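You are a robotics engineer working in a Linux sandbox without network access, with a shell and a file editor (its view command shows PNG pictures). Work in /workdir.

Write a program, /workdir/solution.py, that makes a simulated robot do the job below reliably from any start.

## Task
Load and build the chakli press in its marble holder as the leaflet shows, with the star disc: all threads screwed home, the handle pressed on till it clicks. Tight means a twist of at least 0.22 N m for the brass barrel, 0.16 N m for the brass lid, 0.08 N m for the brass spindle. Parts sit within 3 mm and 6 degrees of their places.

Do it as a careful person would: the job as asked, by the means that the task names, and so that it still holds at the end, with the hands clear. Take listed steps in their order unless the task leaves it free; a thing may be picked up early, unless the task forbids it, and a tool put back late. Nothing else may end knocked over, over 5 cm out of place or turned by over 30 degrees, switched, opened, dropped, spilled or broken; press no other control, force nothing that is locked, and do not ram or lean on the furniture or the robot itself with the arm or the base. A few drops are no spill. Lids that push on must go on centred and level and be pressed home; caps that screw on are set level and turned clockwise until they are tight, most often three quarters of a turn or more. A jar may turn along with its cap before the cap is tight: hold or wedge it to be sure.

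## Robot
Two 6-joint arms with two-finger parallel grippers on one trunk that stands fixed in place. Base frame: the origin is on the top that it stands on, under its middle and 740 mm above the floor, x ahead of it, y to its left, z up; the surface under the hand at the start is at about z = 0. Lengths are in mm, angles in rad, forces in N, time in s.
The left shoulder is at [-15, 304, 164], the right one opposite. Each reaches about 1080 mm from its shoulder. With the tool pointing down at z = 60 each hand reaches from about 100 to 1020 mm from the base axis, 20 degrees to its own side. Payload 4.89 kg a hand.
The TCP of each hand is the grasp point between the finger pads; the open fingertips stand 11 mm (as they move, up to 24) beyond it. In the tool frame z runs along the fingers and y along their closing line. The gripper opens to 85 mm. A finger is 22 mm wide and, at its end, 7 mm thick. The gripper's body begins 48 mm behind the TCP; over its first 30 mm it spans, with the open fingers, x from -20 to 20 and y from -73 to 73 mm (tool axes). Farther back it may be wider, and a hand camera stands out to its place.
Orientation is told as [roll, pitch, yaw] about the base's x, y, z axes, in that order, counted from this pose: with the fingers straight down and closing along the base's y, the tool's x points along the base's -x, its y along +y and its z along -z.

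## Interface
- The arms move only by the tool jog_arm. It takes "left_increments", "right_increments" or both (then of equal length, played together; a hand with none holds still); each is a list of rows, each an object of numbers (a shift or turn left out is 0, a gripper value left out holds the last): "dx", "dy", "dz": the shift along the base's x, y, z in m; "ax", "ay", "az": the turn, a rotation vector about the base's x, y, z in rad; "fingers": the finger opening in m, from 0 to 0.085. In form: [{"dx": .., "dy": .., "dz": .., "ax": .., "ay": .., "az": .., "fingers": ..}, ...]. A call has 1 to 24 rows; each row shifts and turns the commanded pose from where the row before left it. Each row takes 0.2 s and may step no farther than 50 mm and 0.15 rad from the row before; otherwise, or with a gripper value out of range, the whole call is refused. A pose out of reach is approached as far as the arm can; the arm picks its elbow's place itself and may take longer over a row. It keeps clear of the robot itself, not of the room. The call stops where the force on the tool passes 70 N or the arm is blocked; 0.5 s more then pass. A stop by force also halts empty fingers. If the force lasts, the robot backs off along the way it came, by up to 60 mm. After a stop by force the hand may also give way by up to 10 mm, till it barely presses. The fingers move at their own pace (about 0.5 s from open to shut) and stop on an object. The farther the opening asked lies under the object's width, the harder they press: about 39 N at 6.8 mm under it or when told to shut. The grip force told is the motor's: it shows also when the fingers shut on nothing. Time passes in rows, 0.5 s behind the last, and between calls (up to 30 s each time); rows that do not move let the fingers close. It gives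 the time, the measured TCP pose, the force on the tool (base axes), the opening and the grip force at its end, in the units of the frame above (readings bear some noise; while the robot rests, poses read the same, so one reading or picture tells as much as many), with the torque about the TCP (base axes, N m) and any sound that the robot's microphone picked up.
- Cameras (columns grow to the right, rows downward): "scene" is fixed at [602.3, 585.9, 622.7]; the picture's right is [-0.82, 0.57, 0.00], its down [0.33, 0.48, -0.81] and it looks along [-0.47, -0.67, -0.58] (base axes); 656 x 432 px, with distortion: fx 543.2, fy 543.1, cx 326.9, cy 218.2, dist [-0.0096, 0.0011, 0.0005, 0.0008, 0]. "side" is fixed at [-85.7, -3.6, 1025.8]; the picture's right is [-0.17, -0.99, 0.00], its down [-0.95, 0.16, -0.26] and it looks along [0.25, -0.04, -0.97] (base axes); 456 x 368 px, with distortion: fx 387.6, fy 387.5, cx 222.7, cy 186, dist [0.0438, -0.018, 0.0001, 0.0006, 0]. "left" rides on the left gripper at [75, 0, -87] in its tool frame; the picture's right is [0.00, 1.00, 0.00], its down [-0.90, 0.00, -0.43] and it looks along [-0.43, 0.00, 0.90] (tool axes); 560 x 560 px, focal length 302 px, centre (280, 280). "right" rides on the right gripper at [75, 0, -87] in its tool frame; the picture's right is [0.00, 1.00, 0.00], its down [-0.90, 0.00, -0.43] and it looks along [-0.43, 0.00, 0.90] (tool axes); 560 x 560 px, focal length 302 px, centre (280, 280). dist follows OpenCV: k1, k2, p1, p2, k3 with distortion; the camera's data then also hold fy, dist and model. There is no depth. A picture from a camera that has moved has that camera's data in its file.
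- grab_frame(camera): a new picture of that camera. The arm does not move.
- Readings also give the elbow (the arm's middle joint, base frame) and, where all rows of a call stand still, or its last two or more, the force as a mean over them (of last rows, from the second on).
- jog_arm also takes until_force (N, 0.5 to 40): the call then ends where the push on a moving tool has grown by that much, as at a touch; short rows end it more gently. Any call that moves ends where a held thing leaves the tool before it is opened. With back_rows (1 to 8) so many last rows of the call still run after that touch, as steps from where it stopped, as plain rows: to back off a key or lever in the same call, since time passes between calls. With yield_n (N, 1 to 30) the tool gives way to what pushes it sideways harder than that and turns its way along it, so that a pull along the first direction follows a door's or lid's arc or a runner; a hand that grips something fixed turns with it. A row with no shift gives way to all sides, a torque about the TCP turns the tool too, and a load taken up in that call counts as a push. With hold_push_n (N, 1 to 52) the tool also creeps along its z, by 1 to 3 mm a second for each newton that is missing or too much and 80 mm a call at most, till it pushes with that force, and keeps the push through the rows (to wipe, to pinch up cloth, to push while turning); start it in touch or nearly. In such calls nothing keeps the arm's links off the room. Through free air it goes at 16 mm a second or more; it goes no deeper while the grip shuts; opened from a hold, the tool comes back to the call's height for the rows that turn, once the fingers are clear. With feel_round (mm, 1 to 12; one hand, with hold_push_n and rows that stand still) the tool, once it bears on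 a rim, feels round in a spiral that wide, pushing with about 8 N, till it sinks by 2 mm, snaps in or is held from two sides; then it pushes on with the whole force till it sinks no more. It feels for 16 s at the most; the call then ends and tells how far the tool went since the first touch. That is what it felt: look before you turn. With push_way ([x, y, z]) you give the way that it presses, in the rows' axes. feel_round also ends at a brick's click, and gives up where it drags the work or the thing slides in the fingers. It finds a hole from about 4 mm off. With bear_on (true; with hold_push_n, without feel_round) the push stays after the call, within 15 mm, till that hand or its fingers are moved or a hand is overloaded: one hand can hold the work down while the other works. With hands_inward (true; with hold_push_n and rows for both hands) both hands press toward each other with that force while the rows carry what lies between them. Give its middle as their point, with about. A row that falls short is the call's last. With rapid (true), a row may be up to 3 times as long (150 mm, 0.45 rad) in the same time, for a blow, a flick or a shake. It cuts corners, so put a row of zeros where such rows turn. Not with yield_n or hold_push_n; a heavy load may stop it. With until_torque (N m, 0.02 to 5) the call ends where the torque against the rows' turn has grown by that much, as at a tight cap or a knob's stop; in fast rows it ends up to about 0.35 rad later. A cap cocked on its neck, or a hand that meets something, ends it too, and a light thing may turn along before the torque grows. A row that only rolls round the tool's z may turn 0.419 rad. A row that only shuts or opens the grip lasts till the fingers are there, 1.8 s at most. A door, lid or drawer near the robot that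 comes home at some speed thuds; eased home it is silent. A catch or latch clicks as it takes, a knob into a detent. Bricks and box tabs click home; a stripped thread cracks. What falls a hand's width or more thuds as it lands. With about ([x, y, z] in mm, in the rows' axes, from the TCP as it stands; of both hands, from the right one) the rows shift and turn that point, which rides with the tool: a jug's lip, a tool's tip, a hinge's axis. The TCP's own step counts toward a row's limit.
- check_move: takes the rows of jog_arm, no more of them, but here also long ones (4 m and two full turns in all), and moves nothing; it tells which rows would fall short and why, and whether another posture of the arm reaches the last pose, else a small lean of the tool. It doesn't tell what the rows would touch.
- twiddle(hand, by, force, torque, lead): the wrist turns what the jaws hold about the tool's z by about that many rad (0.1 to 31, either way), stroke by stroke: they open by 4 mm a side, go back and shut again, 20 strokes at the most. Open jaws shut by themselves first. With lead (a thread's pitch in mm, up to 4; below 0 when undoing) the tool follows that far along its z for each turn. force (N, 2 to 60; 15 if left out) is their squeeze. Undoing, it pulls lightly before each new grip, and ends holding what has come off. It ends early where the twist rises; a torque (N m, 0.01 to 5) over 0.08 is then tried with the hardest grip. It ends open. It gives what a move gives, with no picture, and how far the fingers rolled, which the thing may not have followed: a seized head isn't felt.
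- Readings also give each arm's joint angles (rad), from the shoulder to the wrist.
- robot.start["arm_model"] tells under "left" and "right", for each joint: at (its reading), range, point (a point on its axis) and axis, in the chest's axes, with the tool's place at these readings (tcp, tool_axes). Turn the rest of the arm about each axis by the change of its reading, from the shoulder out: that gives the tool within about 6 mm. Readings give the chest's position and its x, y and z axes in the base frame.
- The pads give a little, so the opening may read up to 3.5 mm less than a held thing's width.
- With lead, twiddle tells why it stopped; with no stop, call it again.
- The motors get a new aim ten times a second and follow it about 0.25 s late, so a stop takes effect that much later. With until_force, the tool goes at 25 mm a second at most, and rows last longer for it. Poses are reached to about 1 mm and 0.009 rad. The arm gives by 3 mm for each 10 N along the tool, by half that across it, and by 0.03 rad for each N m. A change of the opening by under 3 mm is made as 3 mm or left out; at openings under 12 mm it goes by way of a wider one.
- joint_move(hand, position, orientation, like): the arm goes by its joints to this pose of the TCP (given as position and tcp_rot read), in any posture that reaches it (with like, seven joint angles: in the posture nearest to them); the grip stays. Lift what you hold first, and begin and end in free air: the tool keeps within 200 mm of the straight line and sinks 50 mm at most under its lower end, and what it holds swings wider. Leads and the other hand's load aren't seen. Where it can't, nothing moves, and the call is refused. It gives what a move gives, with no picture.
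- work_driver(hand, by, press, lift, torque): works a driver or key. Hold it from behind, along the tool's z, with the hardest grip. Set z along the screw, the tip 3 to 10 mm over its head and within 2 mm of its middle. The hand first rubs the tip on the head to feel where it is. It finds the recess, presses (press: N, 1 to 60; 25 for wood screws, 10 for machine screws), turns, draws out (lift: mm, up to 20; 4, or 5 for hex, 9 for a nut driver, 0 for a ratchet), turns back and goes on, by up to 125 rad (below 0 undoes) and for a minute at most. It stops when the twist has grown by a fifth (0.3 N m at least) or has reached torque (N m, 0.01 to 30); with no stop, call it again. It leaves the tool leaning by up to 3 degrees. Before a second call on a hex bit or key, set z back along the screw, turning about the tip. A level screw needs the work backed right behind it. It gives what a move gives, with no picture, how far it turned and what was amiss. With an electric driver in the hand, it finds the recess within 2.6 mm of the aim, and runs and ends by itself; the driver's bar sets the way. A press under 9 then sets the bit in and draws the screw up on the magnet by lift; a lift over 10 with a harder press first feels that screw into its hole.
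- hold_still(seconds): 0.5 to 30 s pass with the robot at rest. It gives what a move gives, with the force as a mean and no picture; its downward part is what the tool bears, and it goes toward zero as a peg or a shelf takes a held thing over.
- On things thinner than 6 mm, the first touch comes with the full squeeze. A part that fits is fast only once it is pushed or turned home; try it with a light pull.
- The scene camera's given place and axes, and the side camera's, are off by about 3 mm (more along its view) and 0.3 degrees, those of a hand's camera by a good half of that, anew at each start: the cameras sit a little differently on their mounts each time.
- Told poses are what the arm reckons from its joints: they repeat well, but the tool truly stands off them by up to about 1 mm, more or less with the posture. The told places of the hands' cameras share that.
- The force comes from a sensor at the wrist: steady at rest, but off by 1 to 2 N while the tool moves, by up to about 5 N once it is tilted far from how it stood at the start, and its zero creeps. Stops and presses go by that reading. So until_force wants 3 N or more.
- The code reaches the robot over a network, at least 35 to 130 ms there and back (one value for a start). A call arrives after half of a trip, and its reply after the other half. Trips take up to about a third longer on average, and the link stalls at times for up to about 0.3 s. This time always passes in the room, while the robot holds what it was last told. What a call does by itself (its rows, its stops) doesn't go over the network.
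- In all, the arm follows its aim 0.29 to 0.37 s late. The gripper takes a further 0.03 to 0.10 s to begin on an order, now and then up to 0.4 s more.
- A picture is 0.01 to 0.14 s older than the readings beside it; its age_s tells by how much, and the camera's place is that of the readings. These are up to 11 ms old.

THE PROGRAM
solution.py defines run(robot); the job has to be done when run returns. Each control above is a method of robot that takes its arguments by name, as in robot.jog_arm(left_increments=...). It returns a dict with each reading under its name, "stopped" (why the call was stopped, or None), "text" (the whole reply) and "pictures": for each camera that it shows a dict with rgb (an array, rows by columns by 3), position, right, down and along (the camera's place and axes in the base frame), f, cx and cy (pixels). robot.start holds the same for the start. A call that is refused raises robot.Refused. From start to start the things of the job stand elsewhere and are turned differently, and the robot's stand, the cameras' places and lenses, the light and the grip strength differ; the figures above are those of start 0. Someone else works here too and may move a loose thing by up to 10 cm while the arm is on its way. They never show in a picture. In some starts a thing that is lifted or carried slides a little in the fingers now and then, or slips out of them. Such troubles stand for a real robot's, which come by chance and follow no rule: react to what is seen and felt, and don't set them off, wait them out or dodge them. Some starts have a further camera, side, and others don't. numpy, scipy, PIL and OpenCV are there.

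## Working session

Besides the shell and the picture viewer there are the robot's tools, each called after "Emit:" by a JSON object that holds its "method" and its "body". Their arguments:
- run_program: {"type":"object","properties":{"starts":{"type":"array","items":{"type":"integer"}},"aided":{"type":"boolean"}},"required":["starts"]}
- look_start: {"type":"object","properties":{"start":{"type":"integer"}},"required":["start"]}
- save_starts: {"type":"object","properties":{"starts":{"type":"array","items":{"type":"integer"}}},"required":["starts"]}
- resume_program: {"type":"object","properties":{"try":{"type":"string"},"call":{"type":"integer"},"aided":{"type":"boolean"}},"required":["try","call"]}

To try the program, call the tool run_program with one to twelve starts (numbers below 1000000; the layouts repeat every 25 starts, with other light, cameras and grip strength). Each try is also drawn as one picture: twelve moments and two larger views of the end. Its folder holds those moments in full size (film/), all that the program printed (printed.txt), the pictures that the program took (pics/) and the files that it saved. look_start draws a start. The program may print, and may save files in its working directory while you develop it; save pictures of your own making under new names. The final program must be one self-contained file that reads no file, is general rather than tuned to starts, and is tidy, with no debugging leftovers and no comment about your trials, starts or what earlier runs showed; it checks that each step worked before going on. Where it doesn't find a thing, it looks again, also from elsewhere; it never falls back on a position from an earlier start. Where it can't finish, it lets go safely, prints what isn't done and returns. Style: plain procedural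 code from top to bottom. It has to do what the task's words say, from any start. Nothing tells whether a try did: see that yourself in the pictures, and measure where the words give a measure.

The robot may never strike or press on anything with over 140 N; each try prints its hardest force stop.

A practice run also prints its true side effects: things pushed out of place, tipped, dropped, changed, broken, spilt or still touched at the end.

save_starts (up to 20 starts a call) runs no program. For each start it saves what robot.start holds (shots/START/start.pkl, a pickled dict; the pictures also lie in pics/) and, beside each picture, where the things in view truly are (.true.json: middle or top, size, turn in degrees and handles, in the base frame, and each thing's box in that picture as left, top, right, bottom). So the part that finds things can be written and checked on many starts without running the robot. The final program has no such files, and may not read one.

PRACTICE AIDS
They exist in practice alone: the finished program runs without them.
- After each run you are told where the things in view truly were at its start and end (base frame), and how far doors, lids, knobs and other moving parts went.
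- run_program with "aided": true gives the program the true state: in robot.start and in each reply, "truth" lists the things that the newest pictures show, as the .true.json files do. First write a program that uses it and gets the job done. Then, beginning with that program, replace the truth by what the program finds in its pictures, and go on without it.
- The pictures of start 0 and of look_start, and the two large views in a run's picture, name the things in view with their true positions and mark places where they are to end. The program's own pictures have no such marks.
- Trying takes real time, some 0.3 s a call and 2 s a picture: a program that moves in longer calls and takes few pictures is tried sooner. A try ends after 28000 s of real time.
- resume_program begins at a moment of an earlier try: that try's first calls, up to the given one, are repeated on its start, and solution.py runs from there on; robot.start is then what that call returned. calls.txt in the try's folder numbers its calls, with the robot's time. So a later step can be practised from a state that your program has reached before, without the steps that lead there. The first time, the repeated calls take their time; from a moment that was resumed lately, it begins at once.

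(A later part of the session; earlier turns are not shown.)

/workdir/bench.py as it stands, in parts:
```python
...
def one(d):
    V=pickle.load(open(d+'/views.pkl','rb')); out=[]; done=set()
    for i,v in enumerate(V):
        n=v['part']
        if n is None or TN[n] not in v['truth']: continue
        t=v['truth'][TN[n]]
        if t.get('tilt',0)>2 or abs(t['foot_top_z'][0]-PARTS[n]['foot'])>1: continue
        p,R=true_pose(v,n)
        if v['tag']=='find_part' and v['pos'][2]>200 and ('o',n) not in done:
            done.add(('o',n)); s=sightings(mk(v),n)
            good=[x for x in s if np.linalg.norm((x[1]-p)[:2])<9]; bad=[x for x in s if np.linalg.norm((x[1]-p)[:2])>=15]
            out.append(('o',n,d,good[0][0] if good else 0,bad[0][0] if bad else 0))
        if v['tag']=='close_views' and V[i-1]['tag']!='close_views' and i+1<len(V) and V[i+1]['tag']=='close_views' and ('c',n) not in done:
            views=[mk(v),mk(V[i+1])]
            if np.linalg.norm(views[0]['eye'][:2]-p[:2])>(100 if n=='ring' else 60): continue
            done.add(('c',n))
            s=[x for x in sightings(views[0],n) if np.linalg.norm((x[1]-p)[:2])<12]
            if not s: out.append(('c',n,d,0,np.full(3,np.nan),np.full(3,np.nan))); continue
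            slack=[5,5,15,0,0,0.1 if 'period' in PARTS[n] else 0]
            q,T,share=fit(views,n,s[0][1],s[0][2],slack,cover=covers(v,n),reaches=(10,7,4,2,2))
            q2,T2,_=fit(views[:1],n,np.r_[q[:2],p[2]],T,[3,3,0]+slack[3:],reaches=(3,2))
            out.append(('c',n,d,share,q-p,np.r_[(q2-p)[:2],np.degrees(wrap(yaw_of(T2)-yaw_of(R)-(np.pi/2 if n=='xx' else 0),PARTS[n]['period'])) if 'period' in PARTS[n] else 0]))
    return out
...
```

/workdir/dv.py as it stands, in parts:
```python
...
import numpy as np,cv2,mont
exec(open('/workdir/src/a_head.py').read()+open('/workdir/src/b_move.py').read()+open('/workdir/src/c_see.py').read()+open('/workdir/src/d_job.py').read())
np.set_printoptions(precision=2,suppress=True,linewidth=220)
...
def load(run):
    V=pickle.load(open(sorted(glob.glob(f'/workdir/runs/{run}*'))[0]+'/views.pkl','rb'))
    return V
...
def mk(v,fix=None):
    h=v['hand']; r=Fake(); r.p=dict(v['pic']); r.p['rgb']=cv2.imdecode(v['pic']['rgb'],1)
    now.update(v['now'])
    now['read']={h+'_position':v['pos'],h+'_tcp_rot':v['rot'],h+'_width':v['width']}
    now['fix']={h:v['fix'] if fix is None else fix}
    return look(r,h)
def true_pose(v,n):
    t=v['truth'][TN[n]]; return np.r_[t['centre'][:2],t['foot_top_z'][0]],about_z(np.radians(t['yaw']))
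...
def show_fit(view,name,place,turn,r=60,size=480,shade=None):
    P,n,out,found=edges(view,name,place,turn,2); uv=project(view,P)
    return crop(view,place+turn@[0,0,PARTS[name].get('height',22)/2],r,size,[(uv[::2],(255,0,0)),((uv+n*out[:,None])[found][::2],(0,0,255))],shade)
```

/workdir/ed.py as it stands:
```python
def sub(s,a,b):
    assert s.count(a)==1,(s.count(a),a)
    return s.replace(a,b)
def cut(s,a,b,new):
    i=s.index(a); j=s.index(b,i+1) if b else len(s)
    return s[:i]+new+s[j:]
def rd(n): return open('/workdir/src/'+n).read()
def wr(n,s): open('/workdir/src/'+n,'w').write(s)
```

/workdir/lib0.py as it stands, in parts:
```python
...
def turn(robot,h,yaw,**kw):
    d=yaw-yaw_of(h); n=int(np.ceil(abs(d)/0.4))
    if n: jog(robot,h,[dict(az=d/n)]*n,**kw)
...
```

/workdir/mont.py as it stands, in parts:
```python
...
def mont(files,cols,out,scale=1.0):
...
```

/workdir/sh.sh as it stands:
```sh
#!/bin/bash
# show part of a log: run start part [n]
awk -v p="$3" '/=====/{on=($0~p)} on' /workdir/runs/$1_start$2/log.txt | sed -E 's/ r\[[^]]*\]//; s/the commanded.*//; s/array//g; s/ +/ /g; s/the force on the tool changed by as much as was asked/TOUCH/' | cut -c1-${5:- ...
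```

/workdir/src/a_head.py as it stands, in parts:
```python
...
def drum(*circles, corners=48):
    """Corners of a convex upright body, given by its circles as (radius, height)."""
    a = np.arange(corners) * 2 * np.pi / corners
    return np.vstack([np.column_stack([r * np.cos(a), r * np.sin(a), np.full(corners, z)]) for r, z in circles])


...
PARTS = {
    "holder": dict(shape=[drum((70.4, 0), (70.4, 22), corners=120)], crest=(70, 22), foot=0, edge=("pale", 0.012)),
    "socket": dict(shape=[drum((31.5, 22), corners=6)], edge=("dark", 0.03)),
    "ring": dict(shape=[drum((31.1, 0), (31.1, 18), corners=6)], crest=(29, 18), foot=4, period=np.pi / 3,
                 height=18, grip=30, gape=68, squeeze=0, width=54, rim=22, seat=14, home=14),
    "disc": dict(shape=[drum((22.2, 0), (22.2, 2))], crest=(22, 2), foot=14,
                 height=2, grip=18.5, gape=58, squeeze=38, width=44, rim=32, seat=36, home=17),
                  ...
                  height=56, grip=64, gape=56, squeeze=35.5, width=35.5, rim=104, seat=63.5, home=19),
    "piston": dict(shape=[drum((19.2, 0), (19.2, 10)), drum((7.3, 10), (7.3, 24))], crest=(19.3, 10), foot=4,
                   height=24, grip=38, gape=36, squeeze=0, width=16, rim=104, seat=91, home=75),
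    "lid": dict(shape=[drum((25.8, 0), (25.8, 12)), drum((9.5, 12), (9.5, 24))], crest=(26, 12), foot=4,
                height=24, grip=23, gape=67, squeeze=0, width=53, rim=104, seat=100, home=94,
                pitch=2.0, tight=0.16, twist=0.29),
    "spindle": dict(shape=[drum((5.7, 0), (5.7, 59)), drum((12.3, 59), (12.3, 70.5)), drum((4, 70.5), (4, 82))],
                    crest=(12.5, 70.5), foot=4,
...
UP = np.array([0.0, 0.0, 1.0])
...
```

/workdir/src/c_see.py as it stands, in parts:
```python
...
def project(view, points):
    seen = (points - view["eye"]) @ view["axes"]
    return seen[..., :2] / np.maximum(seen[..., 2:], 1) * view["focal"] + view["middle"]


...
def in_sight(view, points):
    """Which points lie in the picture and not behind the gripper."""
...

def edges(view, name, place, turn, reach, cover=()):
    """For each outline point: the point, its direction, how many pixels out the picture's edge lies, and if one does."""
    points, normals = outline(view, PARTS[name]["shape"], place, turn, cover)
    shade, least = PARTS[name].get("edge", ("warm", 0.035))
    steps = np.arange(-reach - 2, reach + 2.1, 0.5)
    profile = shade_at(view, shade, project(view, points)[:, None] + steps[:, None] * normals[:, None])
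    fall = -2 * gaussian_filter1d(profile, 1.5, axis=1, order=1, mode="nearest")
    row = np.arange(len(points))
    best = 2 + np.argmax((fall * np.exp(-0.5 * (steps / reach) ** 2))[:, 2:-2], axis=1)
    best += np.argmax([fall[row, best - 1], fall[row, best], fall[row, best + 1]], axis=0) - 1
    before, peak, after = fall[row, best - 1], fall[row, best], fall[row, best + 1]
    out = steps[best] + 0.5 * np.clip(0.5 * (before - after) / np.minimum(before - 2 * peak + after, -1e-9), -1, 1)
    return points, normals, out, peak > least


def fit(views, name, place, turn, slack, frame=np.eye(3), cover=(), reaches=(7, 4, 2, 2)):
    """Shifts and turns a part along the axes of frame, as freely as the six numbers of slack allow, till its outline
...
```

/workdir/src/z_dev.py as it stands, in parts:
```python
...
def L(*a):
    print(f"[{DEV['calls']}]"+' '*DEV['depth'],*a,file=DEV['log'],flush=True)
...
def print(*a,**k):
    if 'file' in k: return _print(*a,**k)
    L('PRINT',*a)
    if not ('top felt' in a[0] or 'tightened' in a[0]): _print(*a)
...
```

View /workdir/v/a.png

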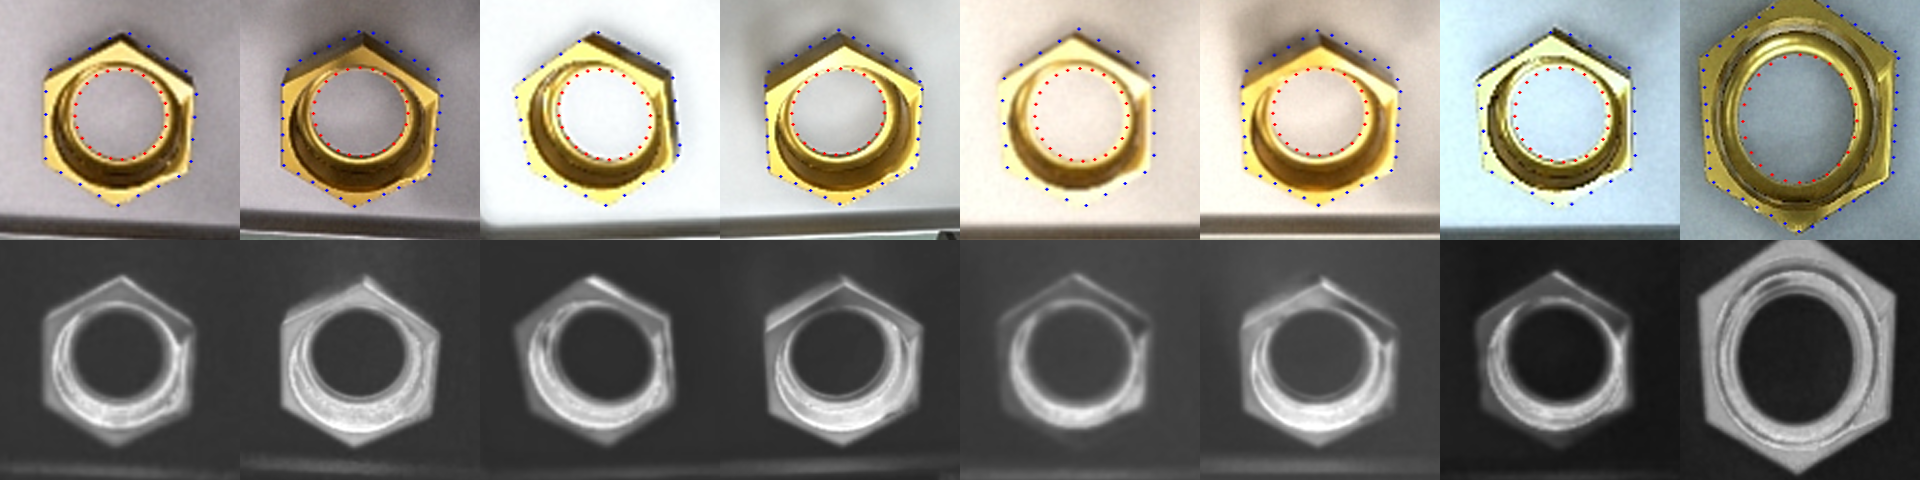

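```bash
cd /workdir && cat > e5.py <<'E'
from ed import *
s=rd('c_see.py')
s=sub(s,'''def edges(view, name, place, turn, reach, cover=()):''','''def hole_outline(view, radius, place, turn):
    """The same for the hole in the ring's floor, as far as it shows through the ring's mouth."""
    rim = drum((radius, 1.5), corners=90)
    eye = (view["eye"] - place) @ turn
    rim = rim[np.hypot(*(rim + (eye - rim) * 16.5 / (eye[2] - 1.5))[:, :2].T) < radius + 3.5]
    points = rim @ turn.T + place
    normals = (project(view, points + np.cross(UP, rim) @ turn.T / 100) - project(view, points))[:, ::-1] * [1, -1]
    keep = in_sight(view, points)
    return points[keep], (normals / np.linalg.norm(normals, axis=1, keepdims=True))[keep]


def edges(view, name, place, turn, reach, cover=()):''')
s=sub(s,'''    shade, least = PARTS[name].get("edge", ("warm", 0.035))
''','''    if "hole" in PARTS[name]:
        points, normals = map(np.vstack, zip((points, normals), hole_outline(view, PARTS[name]["hole"], place, turn)))
    shade, least = PARTS[name].get("edge", ("warm", 0.035))
''')
wr('c_see.py',s)
s=rd('a_head.py')
s=sub(s,'crest=(29, 18), foot=4,','hole=18.2, crest=(-18, 2), foot=4,')
wr('a_head.py',s)
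E
python3 e5.py; cat > t9.py <<'E'
from dv import *
ims=[]; rs=[]
for d in sorted(glob.glob('runs/03[01]_*')):
    V=[v for v in load(d[5:]) if v['part']=='ring' and v['tag'] in('close_views',)][:1]
    for v in V:
        view=mk(v); p,t=true_pose(v,'ring')
        q,T,sh=fit([view],'ring',p,t,[3,3,0,0,0,0.05],reaches=(4,2,2))
        P,n,out,f=edges(view,'ring',q,T,2); L=(P-q)@T; hole=np.hypot(L[:,0],L[:,1])<20
        top=~hole&(L[:,2]>17); bot=~hole&(L[:,2]<1)
        print(d[5:],round(sh,2),(q-p).round(1),[ (int(m.sum()),round(f[m].mean(),2),round(float(np.median(out[m&f])),2)) for m in (hole,top,bot) if (m&f).any()])
        ims.append(show_fit(view,'ring',q,T,60,240))
mont.mont(ims,8,'v/a.png')
E
python3 t9.py | sed 's/np.float64//g'
```

```text
030_start16 0.97 [-0. -0.  0.] [(90, (1.0), 0.21), (163, (1.0), 0.11)]
030_start17 0.96 [1.2 0.4 0. ] [(90, (1.0), 0.31), (163, (1.0), 0.07)]
030_start20 0.82 [-0.6 -1.3  0. ] [(63, (1.0), 0.58), (79, (1.0), 0.07), (41, (0.85), -2.0)]
030_start8 0.99 [ 0.4 -0.7  0. ] [(90, (1.0), 0.17), (164, (1.0), 0.29)]
031_start25 0.99 [-0.8 -0.4  0. ] [(90, (1.0), 0.39), (166, (1.0), 0.12)]
031_start26 0.79 [0.2 0.8 0. ] [(62, (1.0), 0.51), (79, (1.0), 0.04), (41, (0.88), -1.18)]
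031_start27 1.0 [-1.1  0.1  0. ] [(90, (1.0), 0.16), (167, (1.0), 0.31)]
031_start28 0.92 [ 1.4 -1.3  0. ] [(90, (1.0), 0.7), (150, (1.0), 0.2)]
031_start29 0.56 [1.3 2.1 0. ] [(64, (1.0), -2.07), (80, (0.94), -1.18), (41, (0.93), -1.0)]
031_start30 1.0 [-0.2 -0.2  0. ] [(90, (1.0), 0.23), (165, (1.0), 0.22)]
031_start31 0.69 [-0.   0.3  0. ] [(90, (1.0), 0.57), (92, (1.0), -0.0), (47, (1.0), -1.7)]
031_start32 0.75 [0.5 0.4 0. ] [(67, (1.0), 0.51), (81, (1.0), 0.1), (42, (0.64), -2.5)]
031_start33 0.96 [-0.3 -0.8  0. ] [(90, (1.0), 0.13), (164, (1.0), 0.33)]
031_start34 1.0 [1.2 0.2 0. ] [(90, (1.0), 0.19), (169, (1.0), 0.4)]
031_start35 1.0 [-0.4  1.8  0. ] [(90, (1.0), 0.22), (164, (1.0), 0.19)]
031_start36 0.99 [2.5 0.6 0. ] [(90, (1.0), -0.04), (166, (1.0), 0.29)]
```

View /workdir/v/a.png

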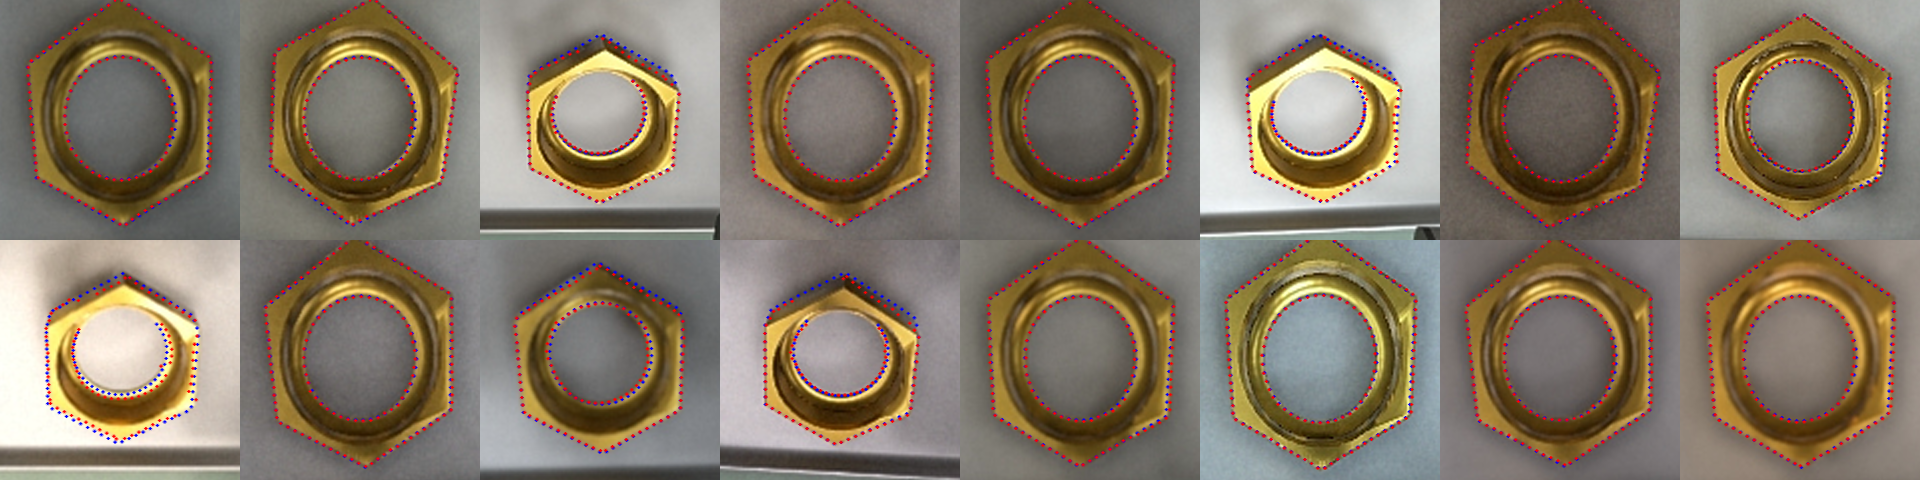

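```bash
cd /workdir && sed -i 's/drum((31.1, 0), (31.1, 18), corners=6)/drum((31.1, 6), (31.2, 18), corners=6)/; s/hole=18.2/hole=18.1/' src/a_head.py && python3 bench.py | head -1 && cat > var1.py <<'E'
_look0=look
def look(robot,hand):
    v=_look0(robot,hand); w=v['warm']; v['warm']=0.45*np.tanh((w-np.median(w[:380]))/0.3); return v
E
python3 bench.py var1.py
```

```text
ring     over n=34 miss=0 2nd=0 share p10 0.82 bad max 0.00 | close n=26 min share 0.73 z -0.8±1.2 max 4.4 xy sd [0.86 0.94] mean [ 0.2   0.05 -0.27] max [2.53 2.32 0.8 ]
ring     over n=34 miss=0 2nd=0 share p10 0.98 bad max 0.00 | close n=26 min share 0.84 z -0.6±0.9 max 2.6 xy sd [0.85 0.79] mean [ 0.15 -0.1  -0.19] max [2.57 1.76 0.96]
disc     over n=31 miss=0 2nd=0 share p10 1.00 bad max 0.00 | close n=25 min share 1.00 z 0.6±1.0 max 2.7 xy sd [1.06 0.7 ] mean [-0.14 -0.3   0.  ] max [2.16 1.48 0.  ]
barrel   over n=31 miss=0 2nd=0 share p10 0.85 bad max 0.00 | close n=24 min share 0.68 z -0.1±0.6 max 1.2 xy sd [0.82 0.76] mean [ 0.01 -0.06  0.  ] max [1.84 2.17 0.  ]
dough    over n=27 miss=0 2nd=0 share p10 0.99 bad max 0.58 | close n=19 min share 0.90 z 0.5±0.9 max 2.8 xy sd [0.98 0.64] mean [-0.1  -0.18  0.  ] max [1.8  1.61 0.  ]
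piston   over n=27 miss=0 2nd=0 share p10 1.00 bad max 0.85 | close n=21 min share 0.98 z 2.1±0.8 max 3.5 xy sd [1.   0.58] mean [ 0.07 -0.12  0.  ] max [1.75 1.15 0.  ]
lid      over n=27 miss=0 2nd=0 share p10 1.00 bad max 0.00 | close n=21 min share 0.96 z 2.6±0.9 max 4.2 xy sd [0.79 0.69] mean [ 0.15 -0.46  0.  ] max [1.53 1.72 0.  ]
spindle  over n=27 miss=0 2nd=0 share p10 0.79 bad max 0.00 | close n=19 min share 0.89 z 1.2±0.9 max 3.3 xy sd [0.86 0.66] mean [-0.02 -0.16  0.  ] max [1.59 1.61 0.  ]
handle   over n=26 miss=0 2nd=0 share p10 0.98 bad max 0.00 | close n=19 min share 0.92 z -0.8±0.8 max 2.5 xy sd [0.87 0.81] mean [ 0.07 -0.43 -0.16] max [1.57 1.76 0.66]
```

```bash
cd /workdir && ./sh.sh 032 28 handle 30 190 | tail -12; grep -h -B1 "click" runs/031_*/log.txt | sed -E 's/ r\[[^]]*\]//; s/ T\[[^]]*\]//' | grep click | cut -c1-150 | head; grep -h "top felt" runs/031_*/log.txt | awk '{print $3,$7}' | sort | awk '{a[$1]=a[$1]" "$2} END{for(k in a)print k,a[k]}'; grep -h -A3 "left the tool" runs/031_*/log.txt | grep -E "left the tool" | cut -c1-260; cat t6.py t7.py | head -60
```

```text
[479] aim (([139.58, 3.74]), -1.5707963267948966) holder [139.59 4.37 0. ] socket 36.2
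[480] bring_foot True miss [-0.3 -0.51 0.3 ]
[482] bring_foot True miss [ 0.14 0.04 -0.68]
[484] jog 13 {'dz': -0.0009} p[140.0, 3.1, 209.6] F[-1.3, -0.5, -0.4] T[-0.13, -0.21, 0.04] w22.0 g37.6 TOUCH; 
[484] sink True to 206.2 p[140.0, 3.1, 209.6] F[-1.3, -0.5, -0.4] T[-0.13, -0.21, 0.04] w22.0 g37.6
[485] jog 6 {} p[140.2, 2.3, 202.0] F[-1.2, 0.1, -0.8] T[-0.05, -0.14, 0.03] w22.0 g37.9 None 
[490] jog 17 {'dz': -0.001} p[140.1, 3.7, 216.8] F[-1.4, 0.6, -0.3] T[-0.07, -0.16, 0.03] w0.0 g30.1 TOUCH; 
[490] sink True to 214.0 p[140.1, 3.7, 216.8] F[-1.4, 0.6, -0.3] T[-0.07, -0.16, 0.03] w0.0 g30.1
[497] jog 1 {'dz': -0.0015} p[139.9, 3.1, 215.8] F[-2.2, 2.4, 22.5] T[0.12, -0.1, 0.02] w0.0 g27.9 None snap
[502] jog 18 {'dz': -0.001} p[139.1, 3.6, 215.9] F[-0.9, 0.4, -0.3] T[-0.05, -0.1, 0.05] w0.0 g30.1 TOUCH; 
[502] sink True to 213.0 p[139.1, 3.6, 215.9] F[-0.9, 0.4, -0.3] T[-0.05, -0.1, 0.05] w0.0 g30.1
[502] PRINT handle: top felt at 191.9 mm, should be 192
lid:  117.7 117.7 117.8 117.9 118.1 118.1 118.2 118.2 118.3 118.4
barrel:  103.5 103.9 104.0 104.0 104.0 104.1 104.3 104.4 104.7 104.9
disc:  18.4 18.7 18.7 18.8 18.8 18.8 19.0 19.0 19.0 19.3 19.6
ring:  31.5 31.6 31.6 31.8 31.9 31.9 32.0 32.1 32.4 32.5 32.7 38.0
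piston:  100.0 100.1 100.3 100.3 100.6 100.6 99.4 99.7 99.7 99.8
handle:  191.8 191.8 192.0 192.0 192.1 192.2 192.2 192.2 192.4 192.6
spindle:  185.5 185.7 185.7 185.7 185.9 186.0 186.2 186.2 186.2 186.3
[250] jog 6 {'dz': 0.02} p[182.3, -169.8, 104.6] r[-0.002, 0.005, -1.574] F[0.2, -0.2, -0.7] T[0.03, 0.04, 0.0] w0.0 g28.6  the held thing left the tool; the commanded pose is now the measured  
[250] jog 6 {'dz': 0.02} p[125.8, -263.3, 130.2] r[-0.007, -0.002, -0.868] F[0.3, 0.1, -0.6] T[0.0, 0.05, -0.05] w0.0 g23.9  the held thing left the tool; the commanded pose is now the measured  
[38] jog 6 {'dz': 0.0177} p[179.7, 268.6, 140.9] r[-0.002, -0.003, 1.566] F[-0.2, 0.0, -1.1] T[-0.01, -0.03, -0.01] w0.4 g8.8  the held thing left the tool; the commanded pose is now the measured  thud
[101] jog 4 {'dz': 0.0138} p[224.2, 194.8, 134.6] r[-0.004, 0.004, 1.569] F[-0.3, 0.3, -0.2] T[-0.03, -0.01, -0.02] w0.0 g24.1  the held thing left the tool; the commanded pose is now the measured  
from dv import *
import re
def holds_of(run):
    H={}
    for l in open(sorted(glob.glob(f'runs/{run}*'))[0]+'/log.txt'):
        m=re.match(r'\[(\d+)\] take (\w+) \(array\(\[(.*?)\]\), (.*?)\)',l)
        if m: H[int(m.group(1))]=(m.group(2),dict(foot=np.array([float(x) for x in m.group(3).split(',')]),yaw=float(m.group(4)),lean=0.0))
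    return H
def held_views(run):
    H=holds_of(run); out=[]
    for v in load(run):
        ks=[k for k in H if k<=v['call']]
        if ks and H[max(ks)][0]==v['part'] and abs(v['width']-PARTS[v['part']]['width'])<3 and (v['call']==max(ks) or v['now']['carry']):
            out.append((v,H[max(ks)][1],v['call']==max(ks)))
    return out
if __name__=='__main__':
    ims=[];seen=set()
    for v,hold,first in held_views(sys.argv[1]):
        if not first and v['part'] not in seen:
            seen.add(v['part']); view=mk(v); place,turn=held_place(v['hand'],hold)
            ims.append(show_fit(view,v['part'],place,turn,r=100 if v['part']!='handle' else 150,size=440))
    cv2.imwrite('v/a.png',np.vstack([np.hstack(ims[:4]),np.hstack(ims[4:8])]))
from t6 import *
def sag(view,hand,name,hold):
    place,turn=held_place(hand,hold)
    fits=[fit([view],name,place+up*view['hand'][:,2],turn,[0,0.7,3,0,0,0.02],view['hand'],reaches=(4,3,2)) for up in (0,-3,3,-6,6,-9,-12)]
    k=int(np.argmax([f[2] for f in fits]))
    return (fits[k][0]-place)@view['hand'][:,2],fits[k][2]
if __name__=='__main__':
  R={}
  for run in sorted(glob.glob('runs/02[24]_start*')):
    b=None
    for v,hold,first in held_views(run[5:]+('' ) ) if False else held_views(run[5:]):
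        view=mk(v); n=v['part']
        if abs(view['hand'][2,2])<0.999: continue
        d,sh=sag(view,v['hand'],n,hold)
        tz=v['truth'][TN[n]]['foot_top_z'][0]-held_place(v['hand'],hold)[0][2]
        if first: b=(d,sh,tz); R.setdefault(n,[]).append([d,sh])
        else: R[n][-1]+=[d-b[0]-(tz-b[2]),sh]
  for n in R:
    f=np.array([r[:2] for r in R[n]]); e=np.array([x for r in R[n] for x in r[2::2]]); sh=np.array([x for r in R[n] for x in r[3::2]])
    print(n,'bias',f[:,0].round(1),'share',f[:,1].min().round(2),np.median(f[:,1]).round(2),'\n   err',e.round(1),'share',sh.min().round(2),np.median(sh).round(2))
```

```bash
cd /workdir && sed -i "s/h+'_width':v\['width'\]}/h+'_width':v['width'],h+'_joint angles':[0]*7}/" dv.py && python3 bench2.py var0.py 2>&1 | tail -8; python3 bench2.py 2>&1 | tail -8
```

```text
    with Pool() as P: R=sum(P.map(one,ds),[])
                            ~~~~~^^^^^^^^
    return self._map_async(func, iterable, mapstar, chunksize).get()
           ~~~~~~~~~~~~~~~~~~~~~~~~~~~~~~~~~~~~~~~~~~~~~~~~~~~~~~~^^
    raise self._value
IndexError: list index out of range
    with Pool() as P: R=sum(P.map(one,ds),[])
                            ~~~~~^^^^^^^^
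    return self._map_async(func, iterable, mapstar, chunksize).get()
           ~~~~~~~~~~~~~~~~~~~~~~~~~~~~~~~~~~~~~~~~~~~~~~~~~~~~~~~^^
    raise self._value
IndexError: list index out of range
```

```bash
cd /workdir && sed -i "s/if v\['tag'\]=='find_holder' and V/if v['tag']=='find_holder' and i+1<len(V) and V/" bench2.py && python3 bench2.py var0.py 2>&1 | tail -8; python3 bench2.py 2>&1 | tail -8
```

```text
ring     bias n=24 none=0 -0.2±0.9 | slide err n=46 none=0 -0.1±0.6 [-1.5,0.8]
disc     bias n=21 none=0 -0.7±1.2 | slide err n=42 none=0 -0.9±0.6 [-2.4,0.1] | aim none=0 [-0.03 -0.08]±[0.34 0.3 ]
barrel   bias n=22 none=0 0.0±0.9 | slide err n=45 none=0 0.1±0.4 [-1.0,1.6] | aim none=0 [-0.03 -0.16]±[0.35 0.3 ]
dough    bias n=17 none=0 -0.9±1.1 | slide err n=34 none=0 0.8±0.8 [-1.0,3.0] | aim none=0 [-0.02  0.01]±[0.22 0.21]
piston   bias n=18 none=0 -2.0±1.4 | slide err n=34 none=0 -0.8±5.6 [-10.8,23.1] | aim none=0 [-0.04  0.04]±[0.22 0.19]
lid      bias n=18 none=0 -1.8±1.1 | slide err n=34 none=0 0.3±0.7 [-1.0,1.9] | aim none=0 [-0.08  0.05]±[0.24 0.23]
spindle  bias n=17 none=0 -0.7±1.2 | slide err n=34 none=0 0.3±0.4 [-0.5,0.8] | aim none=0 [-0.1  -0.03]±[0.23 0.18]
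handle   bias n=17 none=0 -0.5±0.9 | slide err n=34 none=0 0.1±0.5 [-0.8,1.1] | aim none=0 [-0.03 -0.02]±[0.27 0.22]
ring     bias n=24 none=0 -0.3±0.9 | slide err n=46 none=0 -0.0±0.6 [-1.4,1.0]
disc     bias n=21 none=0 -0.8±1.2 | slide err n=42 none=0 -0.9±0.5 [-2.2,-0.0] | aim none=0 [-0.05 -0.19]±[0.35 0.3 ]
barrel   bias n=22 none=0 -0.5±0.9 | slide err n=45 none=0 -0.1±0.5 [-1.3,1.0] | aim none=0 [-0.01 -0.22]±[0.37 0.3 ]
dough    bias n=17 none=0 -1.0±1.2 | slide err n=34 none=0 0.6±0.6 [-0.9,1.9] | aim none=0 [ 0.   -0.08]±[0.21 0.2 ]
piston   bias n=18 none=0 -1.2±1.2 | slide err n=34 none=13 -0.1±0.6 [-1.8,1.0] | aim none=0 [-0.03 -0.03]±[0.22 0.18]
lid      bias n=18 none=0 -2.1±1.0 | slide err n=34 none=0 0.3±0.7 [-0.8,1.9] | aim none=0 [-0.07 -0.01]±[0.23 0.22]
spindle  bias n=17 none=0 -1.0±1.2 | slide err n=34 none=0 0.3±0.4 [-0.4,0.9] | aim none=0 [-0.09 -0.03]±[0.22 0.18]
handle   bias n=17 none=0 -0.6±0.9 | slide err n=34 none=0 0.2±0.5 [-0.7,1.5] | aim none=0 [-0.01 -0.03]±[0.27 0.22]
```

```bash
cd /workdir && cat > t9.py <<'E'
from dv import *
R=pickle.load(open('v/bench2.pkl','rb'))
bad=[r for r in R if r[:2]==('s','piston') and r[3] is None]
print([(r[2][5:],r[4]) for r in bad])
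ims=[]
for r in bad[:2]:
    V=load(r[2][5:])
    for v in V:
        if v['part']=='piston' and abs(v['width']-16)<3:
            view=mk(v); p,T=true_pose(v,'piston'); ims.append(show_fit(view,'piston',p,T,80,320))
mont.mont(ims,6,'v/a.png')
E
python3 t9.py
```

```text
[('029_start12', 'carry_in'), ('029_start19', 'carry_in'), ('029_start23', 'carry_in'), ('029_start5', 'carry_in'), ('029_start9', 'carry_in'), ('031_start26', 'carry_in'), ('031_start28', 'carry_in'), ('031_start29', 'carry_in'), ('031_start30', 'carry_in'), ('031_start33', 'carry_in'), ('031_start34', 'carry_in'), ('031_start35', 'carry_in'), ('031_start36', 'carry_in')]
```

View /workdir/v/a.png

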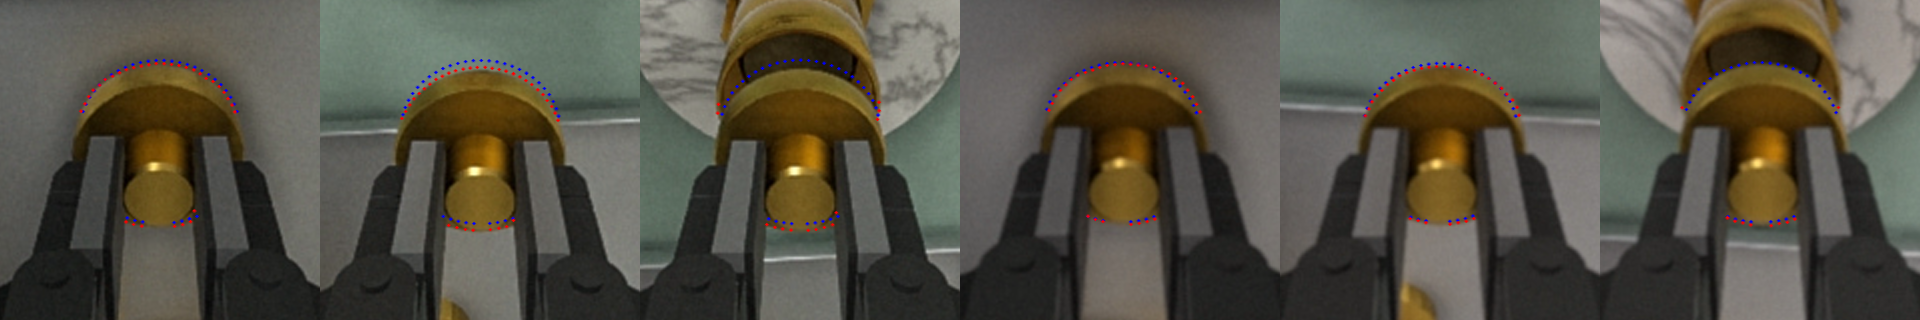

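```bash
cd /workdir && sed -i 's/drum((19.2, 0), (19.2, 10)), drum((7.3, 10), (7.3, 24))/drum((19.5, 0), (19.5, 10)), drum((7.5, 10), (7.5, 24))/; s/drum((25.8, 0), (25.8, 12))/drum((26.3, 0), (26.3, 12))/; s/drum((12.3, 59), (12.3, 70.5))/drum((12.5, 59), (12.5, 70.5))/; s/drum((22.2, 0), (22.2, 2))/drum((22.3, 0), (22.3, 2))/; s/drum((31.1, 6), (31.2, 18)/drum((31.0, 6), (31.1, 18)/' src/a_head.py && python3 bench.py
```

```text
ring     over n=34 miss=0 2nd=0 share p10 0.97 bad max 0.00 | close n=26 min share 0.85 z -0.3±0.9 max 2.4 xy sd [0.85 0.79] mean [ 0.16 -0.11 -0.2 ] max [2.58 1.73 1.01]
disc     over n=31 miss=0 2nd=0 share p10 1.00 bad max 0.00 | close n=25 min share 1.00 z 0.4±1.0 max 2.5 xy sd [1.06 0.7 ] mean [-0.14 -0.29  0.  ] max [2.16 1.47 0.  ]
barrel   over n=31 miss=0 2nd=0 share p10 0.85 bad max 0.00 | close n=24 min share 0.68 z -0.1±0.6 max 1.2 xy sd [0.82 0.76] mean [ 0.01 -0.06  0.  ] max [1.84 2.17 0.  ]
dough    over n=27 miss=0 2nd=0 share p10 0.99 bad max 0.58 | close n=19 min share 0.90 z 0.5±0.9 max 2.8 xy sd [0.98 0.64] mean [-0.1  -0.18  0.  ] max [1.8  1.61 0.  ]
piston   over n=27 miss=0 2nd=0 share p10 1.00 bad max 0.87 | close n=21 min share 0.98 z 1.3±0.8 max 2.6 xy sd [1.   0.57] mean [ 0.08 -0.17  0.  ] max [1.76 1.1  0.  ]
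lid      over n=27 miss=0 2nd=0 share p10 1.00 bad max 0.00 | close n=21 min share 0.97 z 1.3±1.0 max 3.0 xy sd [0.79 0.66] mean [ 0.16 -0.53  0.  ] max [1.53 1.72 0.  ]
spindle  over n=27 miss=0 2nd=0 share p10 0.78 bad max 0.00 | close n=19 min share 0.86 z 0.7±0.9 max 2.8 xy sd [0.86 0.66] mean [-0.02 -0.19  0.  ] max [1.59 1.59 0.  ]
handle   over n=26 miss=0 2nd=0 share p10 0.98 bad max 0.00 | close n=19 min share 0.92 z -0.8±0.8 max 2.5 xy sd [0.87 0.81] mean [ 0.07 -0.43 -0.16] max [1.57 1.76 0.66]
```

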